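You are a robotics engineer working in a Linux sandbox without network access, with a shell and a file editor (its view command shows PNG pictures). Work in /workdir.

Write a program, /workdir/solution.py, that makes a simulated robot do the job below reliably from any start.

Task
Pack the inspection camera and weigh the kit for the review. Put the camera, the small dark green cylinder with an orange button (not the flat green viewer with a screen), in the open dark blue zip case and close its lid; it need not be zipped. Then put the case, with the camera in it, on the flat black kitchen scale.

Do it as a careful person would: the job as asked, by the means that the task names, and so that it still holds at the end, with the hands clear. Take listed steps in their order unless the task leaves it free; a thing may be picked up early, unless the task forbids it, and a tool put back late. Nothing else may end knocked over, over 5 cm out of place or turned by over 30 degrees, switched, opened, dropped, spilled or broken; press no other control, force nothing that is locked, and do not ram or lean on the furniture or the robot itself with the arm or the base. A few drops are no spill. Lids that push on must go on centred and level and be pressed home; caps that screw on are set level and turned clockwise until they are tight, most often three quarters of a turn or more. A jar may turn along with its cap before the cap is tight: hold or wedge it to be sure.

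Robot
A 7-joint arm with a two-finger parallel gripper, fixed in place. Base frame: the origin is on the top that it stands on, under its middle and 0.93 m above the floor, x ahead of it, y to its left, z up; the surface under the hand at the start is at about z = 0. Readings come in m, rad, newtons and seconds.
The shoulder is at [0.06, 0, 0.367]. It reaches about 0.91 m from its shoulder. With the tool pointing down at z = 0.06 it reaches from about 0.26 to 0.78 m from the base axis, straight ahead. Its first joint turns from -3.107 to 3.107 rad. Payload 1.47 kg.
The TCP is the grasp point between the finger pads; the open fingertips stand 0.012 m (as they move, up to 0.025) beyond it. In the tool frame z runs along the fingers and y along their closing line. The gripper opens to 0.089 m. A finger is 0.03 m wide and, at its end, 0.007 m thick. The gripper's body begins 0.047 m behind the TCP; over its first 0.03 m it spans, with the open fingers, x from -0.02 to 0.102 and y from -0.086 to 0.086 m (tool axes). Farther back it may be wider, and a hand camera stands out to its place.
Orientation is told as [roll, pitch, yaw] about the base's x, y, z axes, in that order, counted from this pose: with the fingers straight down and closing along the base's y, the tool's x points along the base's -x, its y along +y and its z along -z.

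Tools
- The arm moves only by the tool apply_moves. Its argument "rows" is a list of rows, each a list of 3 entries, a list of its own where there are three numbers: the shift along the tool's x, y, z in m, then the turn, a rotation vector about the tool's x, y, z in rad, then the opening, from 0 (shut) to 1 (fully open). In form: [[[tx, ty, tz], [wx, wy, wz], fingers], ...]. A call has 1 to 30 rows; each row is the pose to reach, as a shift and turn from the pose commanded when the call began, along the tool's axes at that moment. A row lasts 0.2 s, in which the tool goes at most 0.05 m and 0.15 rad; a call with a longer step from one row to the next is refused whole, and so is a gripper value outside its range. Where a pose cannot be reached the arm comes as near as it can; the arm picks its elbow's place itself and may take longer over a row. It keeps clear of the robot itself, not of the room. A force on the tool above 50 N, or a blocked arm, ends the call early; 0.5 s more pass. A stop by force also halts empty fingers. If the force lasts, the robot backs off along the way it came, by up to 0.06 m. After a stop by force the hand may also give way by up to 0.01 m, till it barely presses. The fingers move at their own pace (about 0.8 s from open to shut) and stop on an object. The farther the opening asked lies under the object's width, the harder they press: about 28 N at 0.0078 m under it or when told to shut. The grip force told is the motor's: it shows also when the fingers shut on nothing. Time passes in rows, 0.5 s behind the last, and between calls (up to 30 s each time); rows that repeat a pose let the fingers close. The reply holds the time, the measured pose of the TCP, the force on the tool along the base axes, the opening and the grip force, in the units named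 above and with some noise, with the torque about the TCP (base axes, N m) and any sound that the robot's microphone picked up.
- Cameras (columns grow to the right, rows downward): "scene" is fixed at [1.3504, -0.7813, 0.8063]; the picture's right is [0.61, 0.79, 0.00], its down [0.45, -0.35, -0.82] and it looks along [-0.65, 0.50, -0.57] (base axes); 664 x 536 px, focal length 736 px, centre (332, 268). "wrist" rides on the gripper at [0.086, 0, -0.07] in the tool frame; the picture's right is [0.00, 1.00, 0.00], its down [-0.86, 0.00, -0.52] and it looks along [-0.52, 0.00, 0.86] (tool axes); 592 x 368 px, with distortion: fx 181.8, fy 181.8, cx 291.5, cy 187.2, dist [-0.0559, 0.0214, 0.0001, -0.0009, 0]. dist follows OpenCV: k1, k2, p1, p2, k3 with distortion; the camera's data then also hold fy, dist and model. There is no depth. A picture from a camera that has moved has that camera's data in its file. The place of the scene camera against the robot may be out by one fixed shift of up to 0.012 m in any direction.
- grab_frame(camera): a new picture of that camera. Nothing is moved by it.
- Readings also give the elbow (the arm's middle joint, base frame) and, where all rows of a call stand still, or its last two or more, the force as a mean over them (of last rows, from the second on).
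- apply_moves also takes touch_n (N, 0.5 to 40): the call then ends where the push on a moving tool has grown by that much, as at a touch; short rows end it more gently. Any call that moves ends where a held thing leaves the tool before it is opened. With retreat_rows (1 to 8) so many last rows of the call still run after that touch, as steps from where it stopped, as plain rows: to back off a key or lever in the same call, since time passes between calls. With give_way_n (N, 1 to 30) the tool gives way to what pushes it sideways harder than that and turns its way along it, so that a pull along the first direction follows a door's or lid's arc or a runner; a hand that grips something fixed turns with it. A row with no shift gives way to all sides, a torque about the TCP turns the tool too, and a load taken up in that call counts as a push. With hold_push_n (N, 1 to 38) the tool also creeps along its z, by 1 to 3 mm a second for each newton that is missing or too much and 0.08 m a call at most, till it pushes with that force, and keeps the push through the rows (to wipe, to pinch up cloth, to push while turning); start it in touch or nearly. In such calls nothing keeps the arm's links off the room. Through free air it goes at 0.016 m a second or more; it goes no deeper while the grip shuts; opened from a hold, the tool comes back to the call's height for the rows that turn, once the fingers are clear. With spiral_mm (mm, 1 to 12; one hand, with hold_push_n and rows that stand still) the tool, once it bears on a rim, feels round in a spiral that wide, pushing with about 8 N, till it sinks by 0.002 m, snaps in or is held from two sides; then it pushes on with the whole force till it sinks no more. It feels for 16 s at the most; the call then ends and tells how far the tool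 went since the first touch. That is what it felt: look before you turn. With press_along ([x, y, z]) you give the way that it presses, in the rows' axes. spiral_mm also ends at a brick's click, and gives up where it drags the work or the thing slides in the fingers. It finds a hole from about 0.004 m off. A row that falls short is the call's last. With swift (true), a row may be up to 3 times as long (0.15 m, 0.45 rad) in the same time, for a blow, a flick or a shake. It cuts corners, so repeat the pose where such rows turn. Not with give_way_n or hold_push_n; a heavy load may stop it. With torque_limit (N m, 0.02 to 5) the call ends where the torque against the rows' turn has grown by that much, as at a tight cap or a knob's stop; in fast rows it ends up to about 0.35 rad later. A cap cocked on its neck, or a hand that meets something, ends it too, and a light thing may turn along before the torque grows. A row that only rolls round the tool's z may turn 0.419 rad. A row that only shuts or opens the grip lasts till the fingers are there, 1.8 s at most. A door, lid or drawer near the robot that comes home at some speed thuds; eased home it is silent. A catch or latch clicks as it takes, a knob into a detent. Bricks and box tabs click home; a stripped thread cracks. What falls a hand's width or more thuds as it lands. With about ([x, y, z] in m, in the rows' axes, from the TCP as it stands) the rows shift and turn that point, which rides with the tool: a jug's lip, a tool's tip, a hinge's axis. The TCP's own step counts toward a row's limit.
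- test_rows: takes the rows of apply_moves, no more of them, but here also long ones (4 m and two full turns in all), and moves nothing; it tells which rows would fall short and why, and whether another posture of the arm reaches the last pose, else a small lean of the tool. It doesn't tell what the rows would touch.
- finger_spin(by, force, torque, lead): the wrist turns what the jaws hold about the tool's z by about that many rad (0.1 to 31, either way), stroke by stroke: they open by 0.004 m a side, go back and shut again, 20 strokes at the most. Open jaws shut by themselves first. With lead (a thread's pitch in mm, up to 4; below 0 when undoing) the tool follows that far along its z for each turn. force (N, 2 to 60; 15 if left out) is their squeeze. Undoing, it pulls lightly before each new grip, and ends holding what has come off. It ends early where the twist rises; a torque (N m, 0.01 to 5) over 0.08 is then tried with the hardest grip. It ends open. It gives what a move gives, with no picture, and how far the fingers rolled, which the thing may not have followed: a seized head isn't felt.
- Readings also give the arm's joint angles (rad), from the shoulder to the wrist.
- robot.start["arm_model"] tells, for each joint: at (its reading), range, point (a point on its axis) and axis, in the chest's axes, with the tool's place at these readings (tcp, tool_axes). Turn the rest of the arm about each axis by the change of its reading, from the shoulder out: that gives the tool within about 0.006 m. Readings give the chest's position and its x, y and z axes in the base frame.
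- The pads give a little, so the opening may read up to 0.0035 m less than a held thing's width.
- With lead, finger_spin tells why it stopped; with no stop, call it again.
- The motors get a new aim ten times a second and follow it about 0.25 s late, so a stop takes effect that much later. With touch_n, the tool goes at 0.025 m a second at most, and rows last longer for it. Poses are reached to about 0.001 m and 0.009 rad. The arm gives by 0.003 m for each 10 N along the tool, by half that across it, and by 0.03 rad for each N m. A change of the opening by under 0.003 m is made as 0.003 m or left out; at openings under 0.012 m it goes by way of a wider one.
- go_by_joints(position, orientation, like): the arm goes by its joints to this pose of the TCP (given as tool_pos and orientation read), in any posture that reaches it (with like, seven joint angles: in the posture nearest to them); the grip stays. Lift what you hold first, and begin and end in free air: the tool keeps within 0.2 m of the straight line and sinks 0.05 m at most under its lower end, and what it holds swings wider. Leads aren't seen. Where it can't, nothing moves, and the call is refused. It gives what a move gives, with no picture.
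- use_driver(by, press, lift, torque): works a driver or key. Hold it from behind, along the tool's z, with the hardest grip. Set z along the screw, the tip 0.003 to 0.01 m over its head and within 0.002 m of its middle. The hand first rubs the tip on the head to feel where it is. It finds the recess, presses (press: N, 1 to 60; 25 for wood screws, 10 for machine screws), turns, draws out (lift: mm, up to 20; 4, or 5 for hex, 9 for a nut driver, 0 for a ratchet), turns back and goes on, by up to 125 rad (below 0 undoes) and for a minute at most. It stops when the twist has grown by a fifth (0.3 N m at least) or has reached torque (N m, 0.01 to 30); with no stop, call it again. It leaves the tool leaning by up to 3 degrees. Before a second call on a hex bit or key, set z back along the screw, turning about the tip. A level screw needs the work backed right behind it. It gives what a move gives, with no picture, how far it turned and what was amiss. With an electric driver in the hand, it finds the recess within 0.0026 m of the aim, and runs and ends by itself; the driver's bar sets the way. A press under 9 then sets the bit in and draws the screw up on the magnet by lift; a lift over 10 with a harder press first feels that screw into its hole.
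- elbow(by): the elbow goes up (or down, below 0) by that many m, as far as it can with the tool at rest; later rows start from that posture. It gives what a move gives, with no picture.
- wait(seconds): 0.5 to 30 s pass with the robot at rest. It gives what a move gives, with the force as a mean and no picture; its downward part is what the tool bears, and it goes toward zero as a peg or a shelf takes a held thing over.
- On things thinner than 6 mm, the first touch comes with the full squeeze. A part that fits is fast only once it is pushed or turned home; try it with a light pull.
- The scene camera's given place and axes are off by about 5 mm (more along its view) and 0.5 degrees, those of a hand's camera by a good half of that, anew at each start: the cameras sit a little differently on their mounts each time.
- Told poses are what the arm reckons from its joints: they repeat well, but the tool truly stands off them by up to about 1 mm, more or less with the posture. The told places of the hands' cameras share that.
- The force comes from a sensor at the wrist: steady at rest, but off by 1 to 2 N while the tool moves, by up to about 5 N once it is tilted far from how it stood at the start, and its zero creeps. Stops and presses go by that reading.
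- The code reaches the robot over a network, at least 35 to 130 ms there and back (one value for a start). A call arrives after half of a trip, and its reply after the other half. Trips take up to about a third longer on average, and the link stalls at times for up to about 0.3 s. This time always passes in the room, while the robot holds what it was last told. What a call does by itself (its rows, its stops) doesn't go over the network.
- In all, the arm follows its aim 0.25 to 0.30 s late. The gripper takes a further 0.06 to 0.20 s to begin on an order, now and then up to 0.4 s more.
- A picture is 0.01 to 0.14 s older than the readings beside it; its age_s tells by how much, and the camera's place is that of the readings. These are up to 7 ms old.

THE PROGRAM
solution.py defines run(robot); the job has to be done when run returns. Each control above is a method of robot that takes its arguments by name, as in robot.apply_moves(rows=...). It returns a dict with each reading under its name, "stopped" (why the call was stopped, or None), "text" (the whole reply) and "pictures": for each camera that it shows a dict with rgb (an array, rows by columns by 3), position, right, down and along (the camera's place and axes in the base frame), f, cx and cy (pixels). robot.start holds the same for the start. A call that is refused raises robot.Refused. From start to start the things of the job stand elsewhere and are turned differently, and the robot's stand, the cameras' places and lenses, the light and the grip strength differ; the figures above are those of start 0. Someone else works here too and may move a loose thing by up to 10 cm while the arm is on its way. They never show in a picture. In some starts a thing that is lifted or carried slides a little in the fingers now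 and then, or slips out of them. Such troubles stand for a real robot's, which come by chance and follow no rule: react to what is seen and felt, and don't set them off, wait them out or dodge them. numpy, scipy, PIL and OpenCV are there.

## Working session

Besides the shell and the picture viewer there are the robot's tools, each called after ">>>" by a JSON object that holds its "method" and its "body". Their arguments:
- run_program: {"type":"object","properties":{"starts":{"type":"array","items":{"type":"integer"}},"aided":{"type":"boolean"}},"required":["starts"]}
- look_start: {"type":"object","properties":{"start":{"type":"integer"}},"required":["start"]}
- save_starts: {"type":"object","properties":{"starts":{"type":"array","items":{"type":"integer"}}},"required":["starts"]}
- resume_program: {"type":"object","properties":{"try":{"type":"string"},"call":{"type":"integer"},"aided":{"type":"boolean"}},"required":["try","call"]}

Start 0 reads:
time: 0.0
tool_pos: [0.4326, -0.2417, 0.3004]
orientation: [0.0, -0.002, 0.0]
wrist_force: [0.0, 0.0, 0.0]
moment: [0.0, 0.0, 0.0]
opening: 0.0888
grasp_force: 0.1
joint angles: [0.003, -0.066, -0.571, 2.183, -0.042, 1.012, 2.597]
elbow: [0.085, -0.0279, 0.6618]
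chest position: [0.0002, -0.0, 0.3672]
chest axes: [[1.0, 0.0004, 0.0], [-0.0004, 1.0, 0.0], [0.0, 0.0, 1.0]]
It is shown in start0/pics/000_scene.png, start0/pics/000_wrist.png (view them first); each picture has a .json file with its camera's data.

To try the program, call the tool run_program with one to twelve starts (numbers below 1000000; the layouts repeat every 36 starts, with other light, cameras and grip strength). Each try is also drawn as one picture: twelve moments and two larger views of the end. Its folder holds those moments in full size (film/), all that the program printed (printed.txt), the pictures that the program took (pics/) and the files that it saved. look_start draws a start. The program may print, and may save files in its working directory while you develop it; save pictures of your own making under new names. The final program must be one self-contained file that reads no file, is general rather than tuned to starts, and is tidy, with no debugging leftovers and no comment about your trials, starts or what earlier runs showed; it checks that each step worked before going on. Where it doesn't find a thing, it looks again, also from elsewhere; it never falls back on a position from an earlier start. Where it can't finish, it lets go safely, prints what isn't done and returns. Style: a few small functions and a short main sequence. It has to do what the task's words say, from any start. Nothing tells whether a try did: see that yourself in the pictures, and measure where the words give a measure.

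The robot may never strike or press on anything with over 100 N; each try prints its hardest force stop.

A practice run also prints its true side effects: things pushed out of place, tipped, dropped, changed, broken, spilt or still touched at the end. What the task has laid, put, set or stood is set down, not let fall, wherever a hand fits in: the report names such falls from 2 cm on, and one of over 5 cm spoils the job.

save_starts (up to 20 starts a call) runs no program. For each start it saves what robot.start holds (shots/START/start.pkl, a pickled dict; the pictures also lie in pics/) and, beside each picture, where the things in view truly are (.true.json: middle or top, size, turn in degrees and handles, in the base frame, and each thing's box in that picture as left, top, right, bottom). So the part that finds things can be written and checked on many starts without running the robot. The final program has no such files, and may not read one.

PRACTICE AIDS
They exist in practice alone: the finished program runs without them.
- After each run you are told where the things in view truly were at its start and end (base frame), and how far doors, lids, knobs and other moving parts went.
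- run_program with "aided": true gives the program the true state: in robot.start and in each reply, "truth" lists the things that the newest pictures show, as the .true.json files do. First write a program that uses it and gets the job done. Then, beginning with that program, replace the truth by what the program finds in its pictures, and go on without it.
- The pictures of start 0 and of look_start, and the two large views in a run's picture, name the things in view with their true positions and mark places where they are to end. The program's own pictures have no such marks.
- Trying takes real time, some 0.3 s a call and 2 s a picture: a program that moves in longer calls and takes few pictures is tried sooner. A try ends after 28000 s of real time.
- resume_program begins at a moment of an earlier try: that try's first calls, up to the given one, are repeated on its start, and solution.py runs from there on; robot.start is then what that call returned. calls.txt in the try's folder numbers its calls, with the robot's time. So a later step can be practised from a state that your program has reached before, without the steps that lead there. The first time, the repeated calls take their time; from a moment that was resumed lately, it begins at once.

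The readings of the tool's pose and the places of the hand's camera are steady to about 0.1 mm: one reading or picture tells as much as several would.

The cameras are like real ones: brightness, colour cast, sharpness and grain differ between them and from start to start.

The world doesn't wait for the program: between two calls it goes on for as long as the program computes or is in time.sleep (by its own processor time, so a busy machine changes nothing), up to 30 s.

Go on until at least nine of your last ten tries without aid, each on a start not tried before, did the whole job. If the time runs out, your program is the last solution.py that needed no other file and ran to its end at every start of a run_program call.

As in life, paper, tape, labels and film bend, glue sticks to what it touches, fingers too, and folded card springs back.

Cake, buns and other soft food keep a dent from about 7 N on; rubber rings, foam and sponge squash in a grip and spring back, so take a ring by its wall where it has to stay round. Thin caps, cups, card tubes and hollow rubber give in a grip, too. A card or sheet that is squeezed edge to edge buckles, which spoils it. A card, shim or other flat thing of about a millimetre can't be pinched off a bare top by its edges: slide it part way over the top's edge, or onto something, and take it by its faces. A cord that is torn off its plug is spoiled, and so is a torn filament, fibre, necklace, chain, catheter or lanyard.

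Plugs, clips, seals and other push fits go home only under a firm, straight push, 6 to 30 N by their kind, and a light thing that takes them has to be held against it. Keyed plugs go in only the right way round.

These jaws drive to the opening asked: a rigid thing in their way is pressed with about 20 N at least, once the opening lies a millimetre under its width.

```bash
cd /workdir; ls -laR . | head -50; cat start0/pics/*.json; nproc; free -g; python3 -c "import cv2, scipy, numpy; print(cv2.__version__, scipy.__version__, numpy.__version__)"; pip list 2>/dev/null
```

```text
.:
total 16
drwxr-xr-x  4 agent agent 4096 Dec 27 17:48 .
drwxr-xr-x 22 root  root  4096 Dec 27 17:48 ..
drwxr-xr-x  2 agent agent 4096 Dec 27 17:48 pics
drwxr-xr-x  3 agent agent 4096 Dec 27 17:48 start0

./pics:
total 8
drwxr-xr-x 2 agent agent 4096 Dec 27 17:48 .
drwxr-xr-x 4 agent agent 4096 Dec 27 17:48 ..

./start0:
total 12
drwxr-xr-x 3 agent agent 4096 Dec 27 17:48 .
drwxr-xr-x 4 agent agent 4096 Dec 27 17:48 ..
drwxr-xr-x 2 agent agent 4096 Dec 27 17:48 pics

./start0/pics:
total 892
drwxr-xr-x 2 agent agent   4096 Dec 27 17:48 .
drwxr-xr-x 3 agent agent   4096 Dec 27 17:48 ..
-rw-r--r-- 1 agent agent    198 Jan  1  1970 000_scene.json
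-rw-r--r-- 1 agent agent 560376 Jan  1  1970 000_scene.png
-rw-r--r-- 1 agent agent    275 Jan  1  1970 000_wrist.json
-rw-r--r-- 1 agent agent 335825 Jan  1  1970 000_wrist.png
{"position": [1.3504, -0.7813, 0.8063], "right": [0.6134, 0.7898, 0.0], "down": [0.4534, -0.3522, -0.8188], "along": [-0.6466, 0.5022, -0.5741], "f": 736.3, "cx": 332.0, "cy": 268.0, "age_s": 0.047}{"position": [0.3463, -0.2416, 0.3708], "right": [-0.0003, 1.0, -0.0011], "down": [0.8554, 0.0007, 0.518], "along": [0.518, -0.0008, -0.8554], "f": 181.8, "cx": 291.5, "cy": 187.2, "fy": 181.8, "dist": [-0.0559, 0.0214, 0.0001, -0.0009, 0], "model": "radial", "age_s": 0.029}2
               total        used        free      shared  buff/cache   available
Mem:               3           0           3           0           0           3
Swap:              0           0           0
4.12.0 1.16.1 2.3.5
```

View /workdir/start0/pics/000_scene.png

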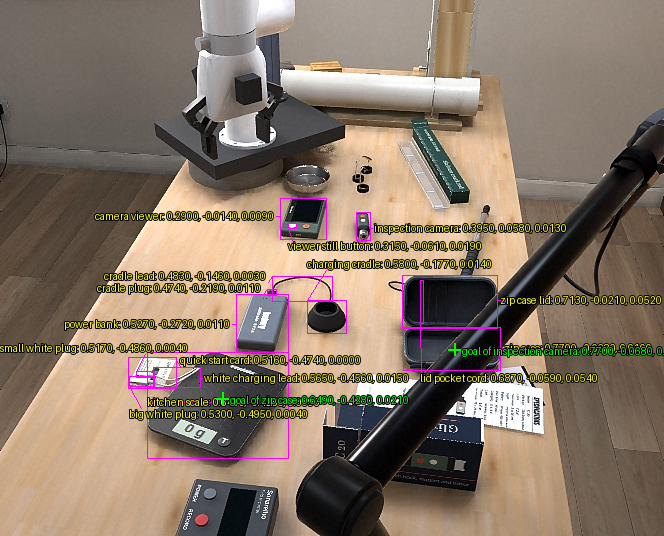

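View /workdir/start0/pics/000_wrist.png

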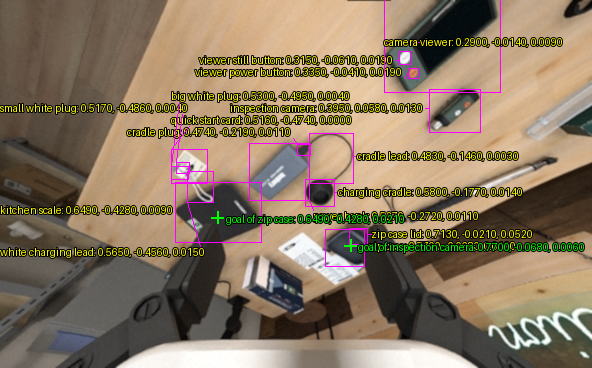

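>>> {"method": "save_starts", "body": {"starts": [0,1,2,3,4,5,6,7,8,9,10,11,12,13,14,15,16,17,18,19]}}

```text
shots/0: start.pkl, pics/000_scene.true.json, pics/000_wrist.true.json
shots/1: start.pkl, pics/000_scene.true.json, pics/000_wrist.true.json
shots/2: start.pkl, pics/000_scene.true.json, pics/000_wrist.true.json
shots/3: start.pkl, pics/000_scene.true.json, pics/000_wrist.true.json
shots/4: start.pkl, pics/000_scene.true.json, pics/000_wrist.true.json
shots/5: start.pkl, pics/000_scene.true.json, pics/000_wrist.true.json
shots/6: start.pkl, pics/000_scene.true.json, pics/000_wrist.true.json
shots/7: start.pkl, pics/000_scene.true.json, pics/000_wrist.true.json
shots/8: start.pkl, pics/000_scene.true.json, pics/000_wrist.true.json
shots/9: start.pkl, pics/000_scene.true.json, pics/000_wrist.true.json
shots/10: start.pkl, pics/000_scene.true.json, pics/000_wrist.true.json
shots/11: start.pkl, pics/000_scene.true.json, pics/000_wrist.true.json
shots/12: start.pkl, pics/000_scene.true.json, pics/000_wrist.true.json
shots/13: start.pkl, pics/000_scene.true.json, pics/000_wrist.true.json
shots/14: start.pkl, pics/000_scene.true.json, pics/000_wrist.true.json
shots/15: start.pkl, pics/000_scene.true.json, pics/000_wrist.true.json
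shots/16: start.pkl, pics/000_scene.true.json, pics/000_wrist.true.json
shots/17: start.pkl, pics/000_scene.true.json, pics/000_wrist.true.json
shots/18: start.pkl, pics/000_scene.true.json, pics/000_wrist.true.json
shots/19: start.pkl, pics/000_scene.true.json, pics/000_wrist.true.json
```

```bash
cd /workdir; ls -R shots/0; cat shots/0/pics/000_scene.true.json; echo; python3 -c "
import pickle
s=pickle.load(open('shots/0/start.pkl','rb'))
for k,v in s.items():
    if k=='pictures':
        for c,p in v.items(): print(c,{a:(b if a!='rgb' else b.shape) for a,b in p.items()})
    else: print(k,v)
"
```

```text
shots/0:
pics
start.pkl

shots/0/pics:
000_scene.json
000_scene.png
000_scene.true.json
000_wrist.json
000_wrist.png
000_wrist.true.json
{"time_s": 0.0, "things": [{"name": "inspection camera", "centre": [0.395, 0.058, 0.013], "size": [0.026, 0.026, 0.078], "yaw": -37.0, "tilt": 90, "foot_top_z": [0.0, 0.026], "handles": [[0.39, 0.062, 0.013]], "box": [356, 212, 370, 240]}, {"name": "zip case", "centre": [0.77, -0.068, 0.01], "size": [0.083, 0.148, 0.019], "yaw": -40.0, "tilt": 0, "foot_top_z": [0.0, 0.019], "box": [403, 327, 500, 370]}, {"name": "zip case lid", "centre": [0.713, -0.021, 0.052], "handles": [[0.707, -0.016, 0.094]], "moves": "turns", "axis": [-0.64, -0.77, 0.0], "pivot": [0.737, -0.041, 0.02], "now": 115.0, "shut_open": [0.0, 178.0], "box": [402, 275, 497, 328]}, {"name": "kitchen scale", "centre": [0.649, -0.428, 0.009], "size": [0.15, 0.18, 0.018], "yaw": 28.0, "tilt": 0, "foot_top_z": [0.0, 0.018], "box": [147, 352, 288, 458]}, {"name": "cradle plug", "centre": [0.474, -0.219, 0.011], "size": [0.008, 0.015, 0.02], "yaw": 135.0, "tilt": 90, "foot_top_z": [0.007, 0.015], "box": [267, 289, 276, 295]}, {"name": "power bank", "centre": [0.527, -0.272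, 0.011], "size": [0.022, 0.066, 0.13], "yaw": 135.0, "tilt": 90, "foot_top_z": [0.0, 0.022], "box": [236, 294, 288, 352]}, {"name": "cradle lead", "centre": [0.483, -0.146, 0.003], "corners": [[0.505, -0.115, 0.002], [0.444, -0.152, 0.002], [0.462, -0.207, 0.011], [0.555, -0.152, 0.003]], "top_z": 0.011, "box": [272, 276, 332, 301]}, {"name": "charging cradle", "centre": [0.58, -0.177, 0.014], "size": [0.068, 0.068, 0.028], "yaw": -45.0, "tilt": 0, "foot_top_z": [0.0, 0.028], "box": [307, 300, 346, 333]}, {"name": "viewer still button", "centre": [0.315, -0.061, 0.019], "handles": [[0.315, -0.061, 0.021]], "moves": "slides", "axis": [0.0, 0.0, -1.0], "now": -0.0, "shut_open": [0.0, 0.002], "box": [288, 223, 296, 228]}, {"name": "viewer power button", "centre": [0.335, -0.041, 0.019], "handles": [[0.335, -0.041, 0.021]], "moves": "slides", "axis": [0.0, 0.0, -1.0], "now": -0.0, "shut_open": [0.0, 0.002]}, {"name": "white charging lead", "centre": [0.565, -0.456, 0.015], "corners": [[0.587, -0.429, 0.033], [0.584, -0.425, 0.032], [0.527, -0.477, 0.003], [0.541, -0.484, 0.004]], "top_z": 0.033, "box": [153, 367, 200, 387]}, {"name": "quick start card", "centre": [0.516, -0.474, 0.0], "size": [0.064, 0.056, 0.001], "yaw": -45.0, "tilt": 0, "foot_top_z": [0.0, 0.001], "box": [128, 357, 176, 388]}, {"name": "small white plug", "centre": [0.517, -0.486, 0.004], "size": [0.006, 0.011, 0.015], "yaw": -5.0, "tilt": 90, "foot_top_z": [0.001, 0.007], "box": [136, 371, 154, 377]}, {"name": "camera viewer", "centre": [0.29, -0.014, 0.009], "size": [0.018, 0.078, 0.136], "yaw": -50.0, "tilt": 90, "foot_top_z": [0.0, 0.018], "box": [280, 198, 326, 239]}, {"name": "lid pocket cord", "centre": [0.687, -0.059, 0.054], "corners": [[0.702, -0.071, 0.023], [0.673, -0.048, 0.086], [0.673, -0.048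, 0.086], [0.702, -0.071, 0.023]], "top_z": 0.086, "box": [420, 280, 423, 323]}, {"name": "big white plug", "centre": [0.53, -0.495, 0.004], "size": [0.008, 0.015, 0.02], "yaw": -45.0, "tilt": 90, "foot_top_z": [0.001, 0.008], "box": [129, 376, 154, 386]}]}
stopped None
text time: 0.0
tool_pos: [0.4326, -0.2417, 0.3004]
orientation: [0.0, -0.002, 0.0]
wrist_force: [0.0, 0.0, 0.0]
moment: [0.0, 0.0, 0.0]
opening: 0.0888
grasp_force: 0.1
joint angles: [0.003, -0.066, -0.571, 2.183, -0.042, 1.012, 2.597]
elbow: [0.085, -0.0279, 0.6618]
chest position: [0.0002, -0.0, 0.3672]
chest axes: [[1.0, 0.0004, 0.0], [-0.0004, 1.0, 0.0], [0.0, 0.0, 1.0]]
time 0.0
tool_pos [0.4326, -0.2417, 0.3004]
orientation [0.0, -0.002, 0.0]
wrist_force [0.0, 0.0, 0.0]
moment [0.0, 0.0, 0.0]
opening 0.0888
grasp_force 0.1
joint angles [0.003, -0.066, -0.571, 2.183, -0.042, 1.012, 2.597]
elbow [0.085, -0.0279, 0.6618]
chest position [0.0002, -0.0, 0.3672]
chest axes [[1.0, 0.0004, 0.0], [-0.0004, 1.0, 0.0], [0.0, 0.0, 1.0]]
scene {'position': array([ 1.3504, -0.7813,  0.8063]), 'right': array([0.6134, 0.7898, 0.    ]), 'down': array([ 0.4534, -0.3522, -0.8188]), 'along': array([-0.6466,  0.5022, -0.5741]), 'f': 736.3, 'cx': 332.0, 'cy': 268.0, 'age_s': 0.047, 'rgb': (536, 664, 3)}
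wrist {'position': array([ 0.3463, -0.2416,  0.3708]), 'right': array([-3.0e-04,  1.0e+00, -1.1e-03]), 'down': array([8.554e-01, 7.000e-04, 5.180e-01]), 'along': array([ 5.180e-01, -8.000e-04, -8.554e-01]), 'f': 181.8, 'cx': 291.5, 'cy': 187.2, 'fy': 181.8, 'dist': array([-0.0559,  0.0214,  0.0001, -0.0009,  0.    ]), 'model': 'radial', 'age_s': 0.029, 'rgb': (368, 592, 3)}
arm_model {'at': [0.00401, -0.06615, -0.57055, 2.18323, -0.04119, 1.01316, 2.5974], 'range': [[-3.05433, 3.05433], [-2.02458, 2.05949], [-3.05433, 3.05433], [-0.05236, 3.15905], [-3.05433, 3.05433], [-1.65806, 3.10669], [-3.05433, 3.05433]], 'point': [[0.06, 0.0, 0.0], [0.06, 0.0, 0.0], [0.0407, -0.0001, 0.2924], [0.0849, -0.0283, 0.2953], [0.3671, -0.2026, 0.1802], [0.3671, -0.2026, 0.1802], [0.4323, -0.2419, 0.0832]], 'axis': [[0.0, 0.0, 1.0], [-0.004, 1.0, 0.0], [-0.066, -0.0003, 0.9978], [0.5356, 0.8437, 0.0357], [0.7268, -0.4391, -0.5282], [0.5175, 0.8557, 0.0008], [0.0014, 0.0, -1.0]], 'slides': [False, False, False, False, False, False, False], 'tcp': [0.4325, -0.2419, -0.0666], 'tool_axes': [[-1.0, -0.0004, -0.0014], [-0.0004, 1.0, 0.0], [0.0014, 0.0, -1.0]]}
```

>>> {"method": "save_starts", "body": {"starts": [20,21,22,23,24,25,26,27,28,29,30,31,32,33,34,35]}}

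```text
shots/20: start.pkl, pics/000_scene.true.json, pics/000_wrist.true.json
shots/21: start.pkl, pics/000_scene.true.json, pics/000_wrist.true.json
shots/22: start.pkl, pics/000_scene.true.json, pics/000_wrist.true.json
shots/23: start.pkl, pics/000_scene.true.json, pics/000_wrist.true.json
shots/24: start.pkl, pics/000_scene.true.json, pics/000_wrist.true.json
shots/25: start.pkl, pics/000_scene.true.json, pics/000_wrist.true.json
shots/26: start.pkl, pics/000_scene.true.json, pics/000_wrist.true.json
shots/27: start.pkl, pics/000_scene.true.json, pics/000_wrist.true.json
shots/28: start.pkl, pics/000_scene.true.json, pics/000_wrist.true.json
shots/29: start.pkl, pics/000_scene.true.json, pics/000_wrist.true.json
shots/30: start.pkl, pics/000_scene.true.json, pics/000_wrist.true.json
shots/31: start.pkl, pics/000_scene.true.json, pics/000_wrist.true.json
shots/32: start.pkl, pics/000_scene.true.json, pics/000_wrist.true.json
shots/33: start.pkl, pics/000_scene.true.json, pics/000_wrist.true.json
shots/34: start.pkl, pics/000_scene.true.json, pics/000_wrist.true.json
shots/35: start.pkl, pics/000_scene.true.json, pics/000_wrist.true.json
```

```bash
cd /workdir; mkdir -p dev; cat > dev/summ.py <<'E'
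import pickle, json, numpy as np, cv2
ims=[];ws=[]
for i in range(36):
    s=pickle.load(open(f'shots/{i}/start.pkl','rb'))
    t={}
    for c in ('wrist','scene'):
        for x in json.load(open(f'shots/{i}/pics/000_{c}.true.json'))['things']: t[x['name']]=x
    def f(n):
        x=t.get(n)
        if not x: return n+' ???'
        return f"{x['centre']} {x.get('yaw',x.get('now'))}"
    l=t.get('zip case lid',{})
    print(i,s['tool_pos'],'cam',f('inspection camera'),'| case',f('zip case'),l.get('now'),'| scale',f('kitchen scale'), np.round(s['scene']['position'],2), s['scene']['f'],s['scene']['rgb'].shape, s['wrist']['rgb'].shape)
    ims.append(cv2.resize(s['scene']['rgb'][...,::-1],(664,536))); ws.append(cv2.resize(s['wrist']['rgb'][...,::-1],(592,368)))
for k in range(6):
    cv2.imwrite(f'dev/sc{k}.png',np.vstack([np.hstack(ims[k*6+r*3:k*6+r*3+3]) for r in range(2)]))
for k in range(4):
    cv2.imwrite(f'dev/wr{k}.png',np.vstack([np.hstack(ws[k*9+r*3:k*9+r*3+3]) for r in range(3)]))
E
python3 dev/summ.py
```

```text
Traceback (most recent call last):
  File "/workdir/dev/summ.py", line 13, in <module>
    print(i,s['tool_pos'],'cam',f('inspection camera'),'| case',f('zip case'),l.get('now'),'| scale',f('kitchen scale'), np.round(s['scene']['position'],2), s['scene']['f'],s['scene']['rgb'].shape, s['wrist']['rgb'].shape)
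                                                                                                                                  ~^^^^^^^^^
KeyError: 'scene'
```

```bash
cd /workdir; sed -i "s/s\['scene'\]/s['pictures']['scene']/g; s/s\['wrist'\]/s['pictures']['wrist']/g" dev/summ.py; python3 dev/summ.py
```

```text
0 [0.4326, -0.2417, 0.3004] cam [0.395, 0.058, 0.013] -37.0 | case [0.77, -0.068, 0.01] -40.0 115.0 | scale [0.649, -0.428, 0.009] 28.0 [ 1.35 -0.78  0.81] 736.3 (536, 664, 3) (368, 592, 3)
1 [0.5283, 0.076, 0.2512] cam [0.395, 0.058, 0.013] -37.0 | case [0.77, -0.068, 0.01] -40.0 115.0 | scale [0.685, -0.388, 0.009] -71.0 [ 1.23 -0.61  1.07] 683.8 (536, 664, 3) (368, 592, 3)
2 [0.4625, 0.0047, 0.3154] cam [0.36, 0.093, 0.013] -37.0 | case [0.734, -0.033, 0.01] -40.0 115.0 | scale [0.666, -0.333, 0.009] 58.0 [ 0.51 -0.62  0.86] 693.8 (536, 664, 3) (368, 592, 3)
3 [0.4531, 0.2823, 0.2839] cam [0.36, 0.093, 0.013] -37.0 | case [0.734, -0.033, 0.01] -40.0 115.0 | scale [0.639, -0.357, 0.009] 142.0 [ 0.86 -0.43  0.88] 480.8 (536, 664, 3) (368, 592, 3)
4 [0.4567, -0.0758, 0.2871] cam [0.395, 0.058, 0.013] -37.0 | case [0.77, -0.068, 0.01] -40.0 115.0 | scale [0.684, -0.413, 0.009] -162.0 [ 1.08 -0.68  0.61] 546.9 (536, 664, 3) (368, 592, 3)
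5 [0.4224, 0.1943, 0.3327] cam [0.395, 0.058, 0.013] -37.0 | case [0.77, -0.068, 0.01] -40.0 115.0 | scale [0.674, -0.429, 0.009] -103.0 [ 1.17 -0.23  0.8 ] 571.6 (536, 664, 3) (368, 592, 3)
6 [0.4623, -0.0247, 0.2582] cam [0.36, 0.093, 0.013] -37.0 | case [0.669, -0.029, 0.01] -140.0 115.0 | scale [0.648, -0.343, 0.009] 129.0 [ 0.05 -0.6   0.7 ] 736.3 (536, 664, 3) (368, 592, 3)
7 [0.3772, -0.3179, 0.2375] cam [0.395, 0.058, 0.013] -37.0 | case [0.77, -0.068, 0.01] -40.0 115.0 | scale [0.691, -0.418, 0.009] -24.0 [ 0.87 -0.73  0.73] 536.2 (536, 664, 3) (368, 592, 3)
8 [0.2816, -0.2847, 0.2765] cam [0.36, 0.093, 0.013] -37.0 | case [0.734, -0.033, 0.01] -40.0 115.0 | scale [0.675, -0.382, 0.009] 153.0 [ 1.03 -0.06  0.9 ] 558.7 (536, 664, 3) (368, 592, 3)
9 [0.4214, -0.1912, 0.3115] cam [0.395, 0.058, 0.013] -37.0 | case [0.77, -0.068, 0.01] -40.0 115.0 | scale [0.714, -0.438, 0.009] -136.0 [ 1.06 -0.45  0.84] 488.1 (536, 664, 3) (368, 592, 3)
10 [0.4708, 0.2525, 0.2604] cam [0.395, 0.058, 0.013] -37.0 | case [0.705, -0.064, 0.01] -137.0 115.5 | scale [0.662, -0.441, 0.009] -134.0 [ 0.51 -0.82  0.73] 594.5 (536, 664, 3) (368, 592, 3)
11 [0.4337, 0.1167, 0.3164] cam [0.395, 0.058, 0.013] -37.0 | case [0.77, -0.068, 0.01] -40.0 115.0 | scale [0.709, -0.387, 0.009] -176.0 [ 0.98 -0.51  0.86] 473.4 (536, 664, 3) (368, 592, 3)
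12 [0.3053, -0.3011, 0.3053] cam [0.395, 0.058, 0.013] -37.0 | case [0.77, -0.068, 0.01] -40.0 115.0 | scale [0.688, -0.385, 0.009] -112.0 [ 1.15 -0.2   0.8 ] 581.2 (536, 664, 3) (368, 592, 3)
13 [0.5108, -0.1562, 0.2725] cam [0.395, 0.058, 0.013] -37.0 | case [0.678, -0.107, 0.01] -137.0 114.8 | scale [0.654, -0.396, 0.009] -30.0 [ 0.13 -0.77  0.63] 581.2 (536, 664, 3) (368, 592, 3)
14 [0.3655, -0.347, 0.3167] cam [0.395, 0.058, 0.013] -37.0 | case [0.77, -0.068, 0.01] -40.0 115.0 | scale [0.707, -0.417, 0.009] 54.0 [ 1.06 -0.62  0.7 ] 510.6 (536, 664, 3) (368, 592, 3)
15 [0.4443, -0.1295, 0.3305] cam [0.36, 0.093, 0.013] -37.0 | case [0.734, -0.033, 0.01] -40.0 115.0 | scale [0.63, -0.384, 0.009] 30.0 [ 1.13 -0.16  0.79] 632.4 (536, 664, 3) (368, 592, 3)
16 [0.4449, -0.1302, 0.3143] cam [0.36, 0.093, 0.013] -37.0 | case [0.642, -0.094, 0.01] -131.0 114.8 | scale [0.64, -0.358, 0.009] -117.0 [ 1.03 -0.88  0.95] 736.3 (536, 664, 3) (368, 592, 3)
17 [0.4591, 0.2724, 0.2618] cam [0.395, 0.058, 0.013] -37.0 | case [0.672, -0.121, 0.01] 53.0 114.8 | scale [0.702, -0.357, 0.009] 40.0 [1.01 0.23 0.84] 610.7 (536, 664, 3) (368, 592, 3)
18 [0.4276, 0.1592, 0.257] cam [0.36, 0.093, 0.013] -37.0 | case [0.734, -0.033, 0.01] -40.0 115.0 | scale [0.642, -0.407, 0.009] 56.0 [ 0.98 -0.44  0.84] 484.2 (536, 664, 3) (368, 592, 3)
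19 [0.531, -0.0566, 0.2292] cam [0.36, 0.093, 0.013] -37.0 | case [0.734, -0.033, 0.01] -40.0 115.0 | scale [0.675, -0.352, 0.009] -154.0 [ 0.22 -0.69  0.74] 736.3 (536, 664, 3) (368, 592, 3)
20 [0.4153, -0.2171, 0.2549] cam [0.36, 0.093, 0.013] -37.0 | case [0.734, -0.033, 0.01] -40.0 115.0 | scale [0.652, -0.373, 0.009] 29.0 [ 0.91 -0.56  0.8 ] 491.4 (536, 664, 3) (368, 592, 3)
21 [0.4566, -0.2213, 0.3296] cam [0.36, 0.093, 0.013] -37.0 | case [0.728, -0.043, 0.01] 137.0 115.0 | scale [0.649, -0.436, 0.009] 128.0 [0.92 0.27 0.88] 605.8 (536, 664, 3) (368, 592, 3)
22 [0.4519, -0.1001, 0.3143] cam [0.36, 0.093, 0.013] -37.0 | case [0.734, -0.033, 0.01] -40.0 115.0 | scale [0.674, -0.351, 0.009] 82.0 [ 1.11 -0.36  0.8 ] 504.8 (536, 664, 3) (368, 592, 3)
23 [0.5182, 0.1273, 0.2367] cam [0.395, 0.058, 0.013] -37.0 | case [0.77, -0.068, 0.01] -40.0 115.0 | scale [0.704, -0.358, 0.009] -38.0 [ 1.   -0.3   0.89] 563.4 (536, 664, 3) (368, 592, 3)
24 [0.4802, -0.2338, 0.2416] cam [0.36, 0.093, 0.013] -37.0 | case [0.734, -0.033, 0.01] -40.0 115.0 | scale [0.649, -0.365, 0.009] -1.0 [ 1.09 -0.58  0.62] 546.7 (536, 664, 3) (368, 592, 3)
25 [0.5341, -0.0136, 0.23] cam [0.36, 0.093, 0.013] -37.0 | case [0.734, -0.033, 0.01] -40.0 115.0 | scale [0.692, -0.369, 0.009] -128.0 [ 0.33 -0.67  0.82] 733.5 (536, 664, 3) (368, 592, 3)
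26 [0.4261, 0.3146, 0.257] cam [0.36, 0.093, 0.013] -37.0 | case [0.734, -0.033, 0.01] -40.0 115.0 | scale [0.68, -0.353, 0.009] -54.0 [ 1.14 -0.11  0.81] 574.5 (536, 664, 3) (368, 592, 3)
27 [0.3355, -0.2143, 0.3157] cam [0.395, 0.058, 0.013] -37.0 | case [0.77, -0.068, 0.01] -40.0 115.0 | scale [0.677, -0.409, 0.009] 51.0 [ 0.78 -0.62  0.85] 517.5 (536, 664, 3) (368, 592, 3)
28 [0.4036, -0.2264, 0.3346] cam [0.395, 0.058, 0.013] -37.0 | case [0.77, -0.068, 0.01] -40.0 115.0 | scale [0.671, -0.377, 0.009] 140.0 [ 1.   -0.38  0.84] 501.1 (536, 664, 3) (368, 592, 3)
29 [0.4378, -0.3033, 0.3024] cam [0.395, 0.058, 0.013] -37.0 | case [0.674, -0.115, 0.01] 53.0 114.8 | scale [0.673, -0.475, 0.009] -138.0 [0.99 0.17 0.86] 592.0 (536, 664, 3) (368, 592, 3)
30 [0.4567, -0.2015, 0.3172] cam [0.36, 0.093, 0.013] -37.0 | case [0.734, -0.033, 0.01] -40.0 115.0 | scale [0.634, -0.37, 0.009] 140.0 [0.17 0.48 0.78] 660.2 (536, 664, 3) (368, 592, 3)
31 [0.4381, 0.0437, 0.3027] cam [0.36, 0.093, 0.013] -37.0 | case [0.734, -0.033, 0.01] -40.0 115.0 | scale [0.626, -0.37, 0.009] -53.0 [ 0.35 -0.77  0.66] 626.2 (536, 664, 3) (368, 592, 3)
32 [0.4625, 0.2673, 0.266] cam [0.36, 0.093, 0.013] -37.0 | case [0.734, -0.033, 0.01] -40.0 115.0 | scale [0.59, -0.376, 0.009] -47.0 [ 0.96 -0.04  0.87] 522.7 (536, 664, 3) (368, 592, 3)
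33 [0.488, 0.2161, 0.2702] cam [0.325, 0.129, 0.013] -37.0 | case [0.747, 0.114, 0.01] -142.0 115.1 | scale [0.59, -0.372, 0.009] -133.0 [ 1.07 -0.57  1.13] 692.0 (536, 664, 3) (368, 592, 3)
34 [0.4763, 0.2418, 0.2458] cam [0.395, 0.058, 0.013] -37.0 | case [0.77, -0.068, 0.01] -40.0 115.0 | scale [0.683, -0.392, 0.009] 147.0 [ 0.77 -0.81  0.63] 600.6 (536, 664, 3) (368, 592, 3)
35 [0.5194, -0.1253, 0.2669] cam [0.395, 0.058, 0.013] -37.0 | case [0.77, -0.068, 0.01] -40.0 115.0 | scale [0.723, -0.384, 0.009] 126.0 [ 1.03 -0.59  0.75] 509.0 (536, 664, 3) (368, 592, 3)
```

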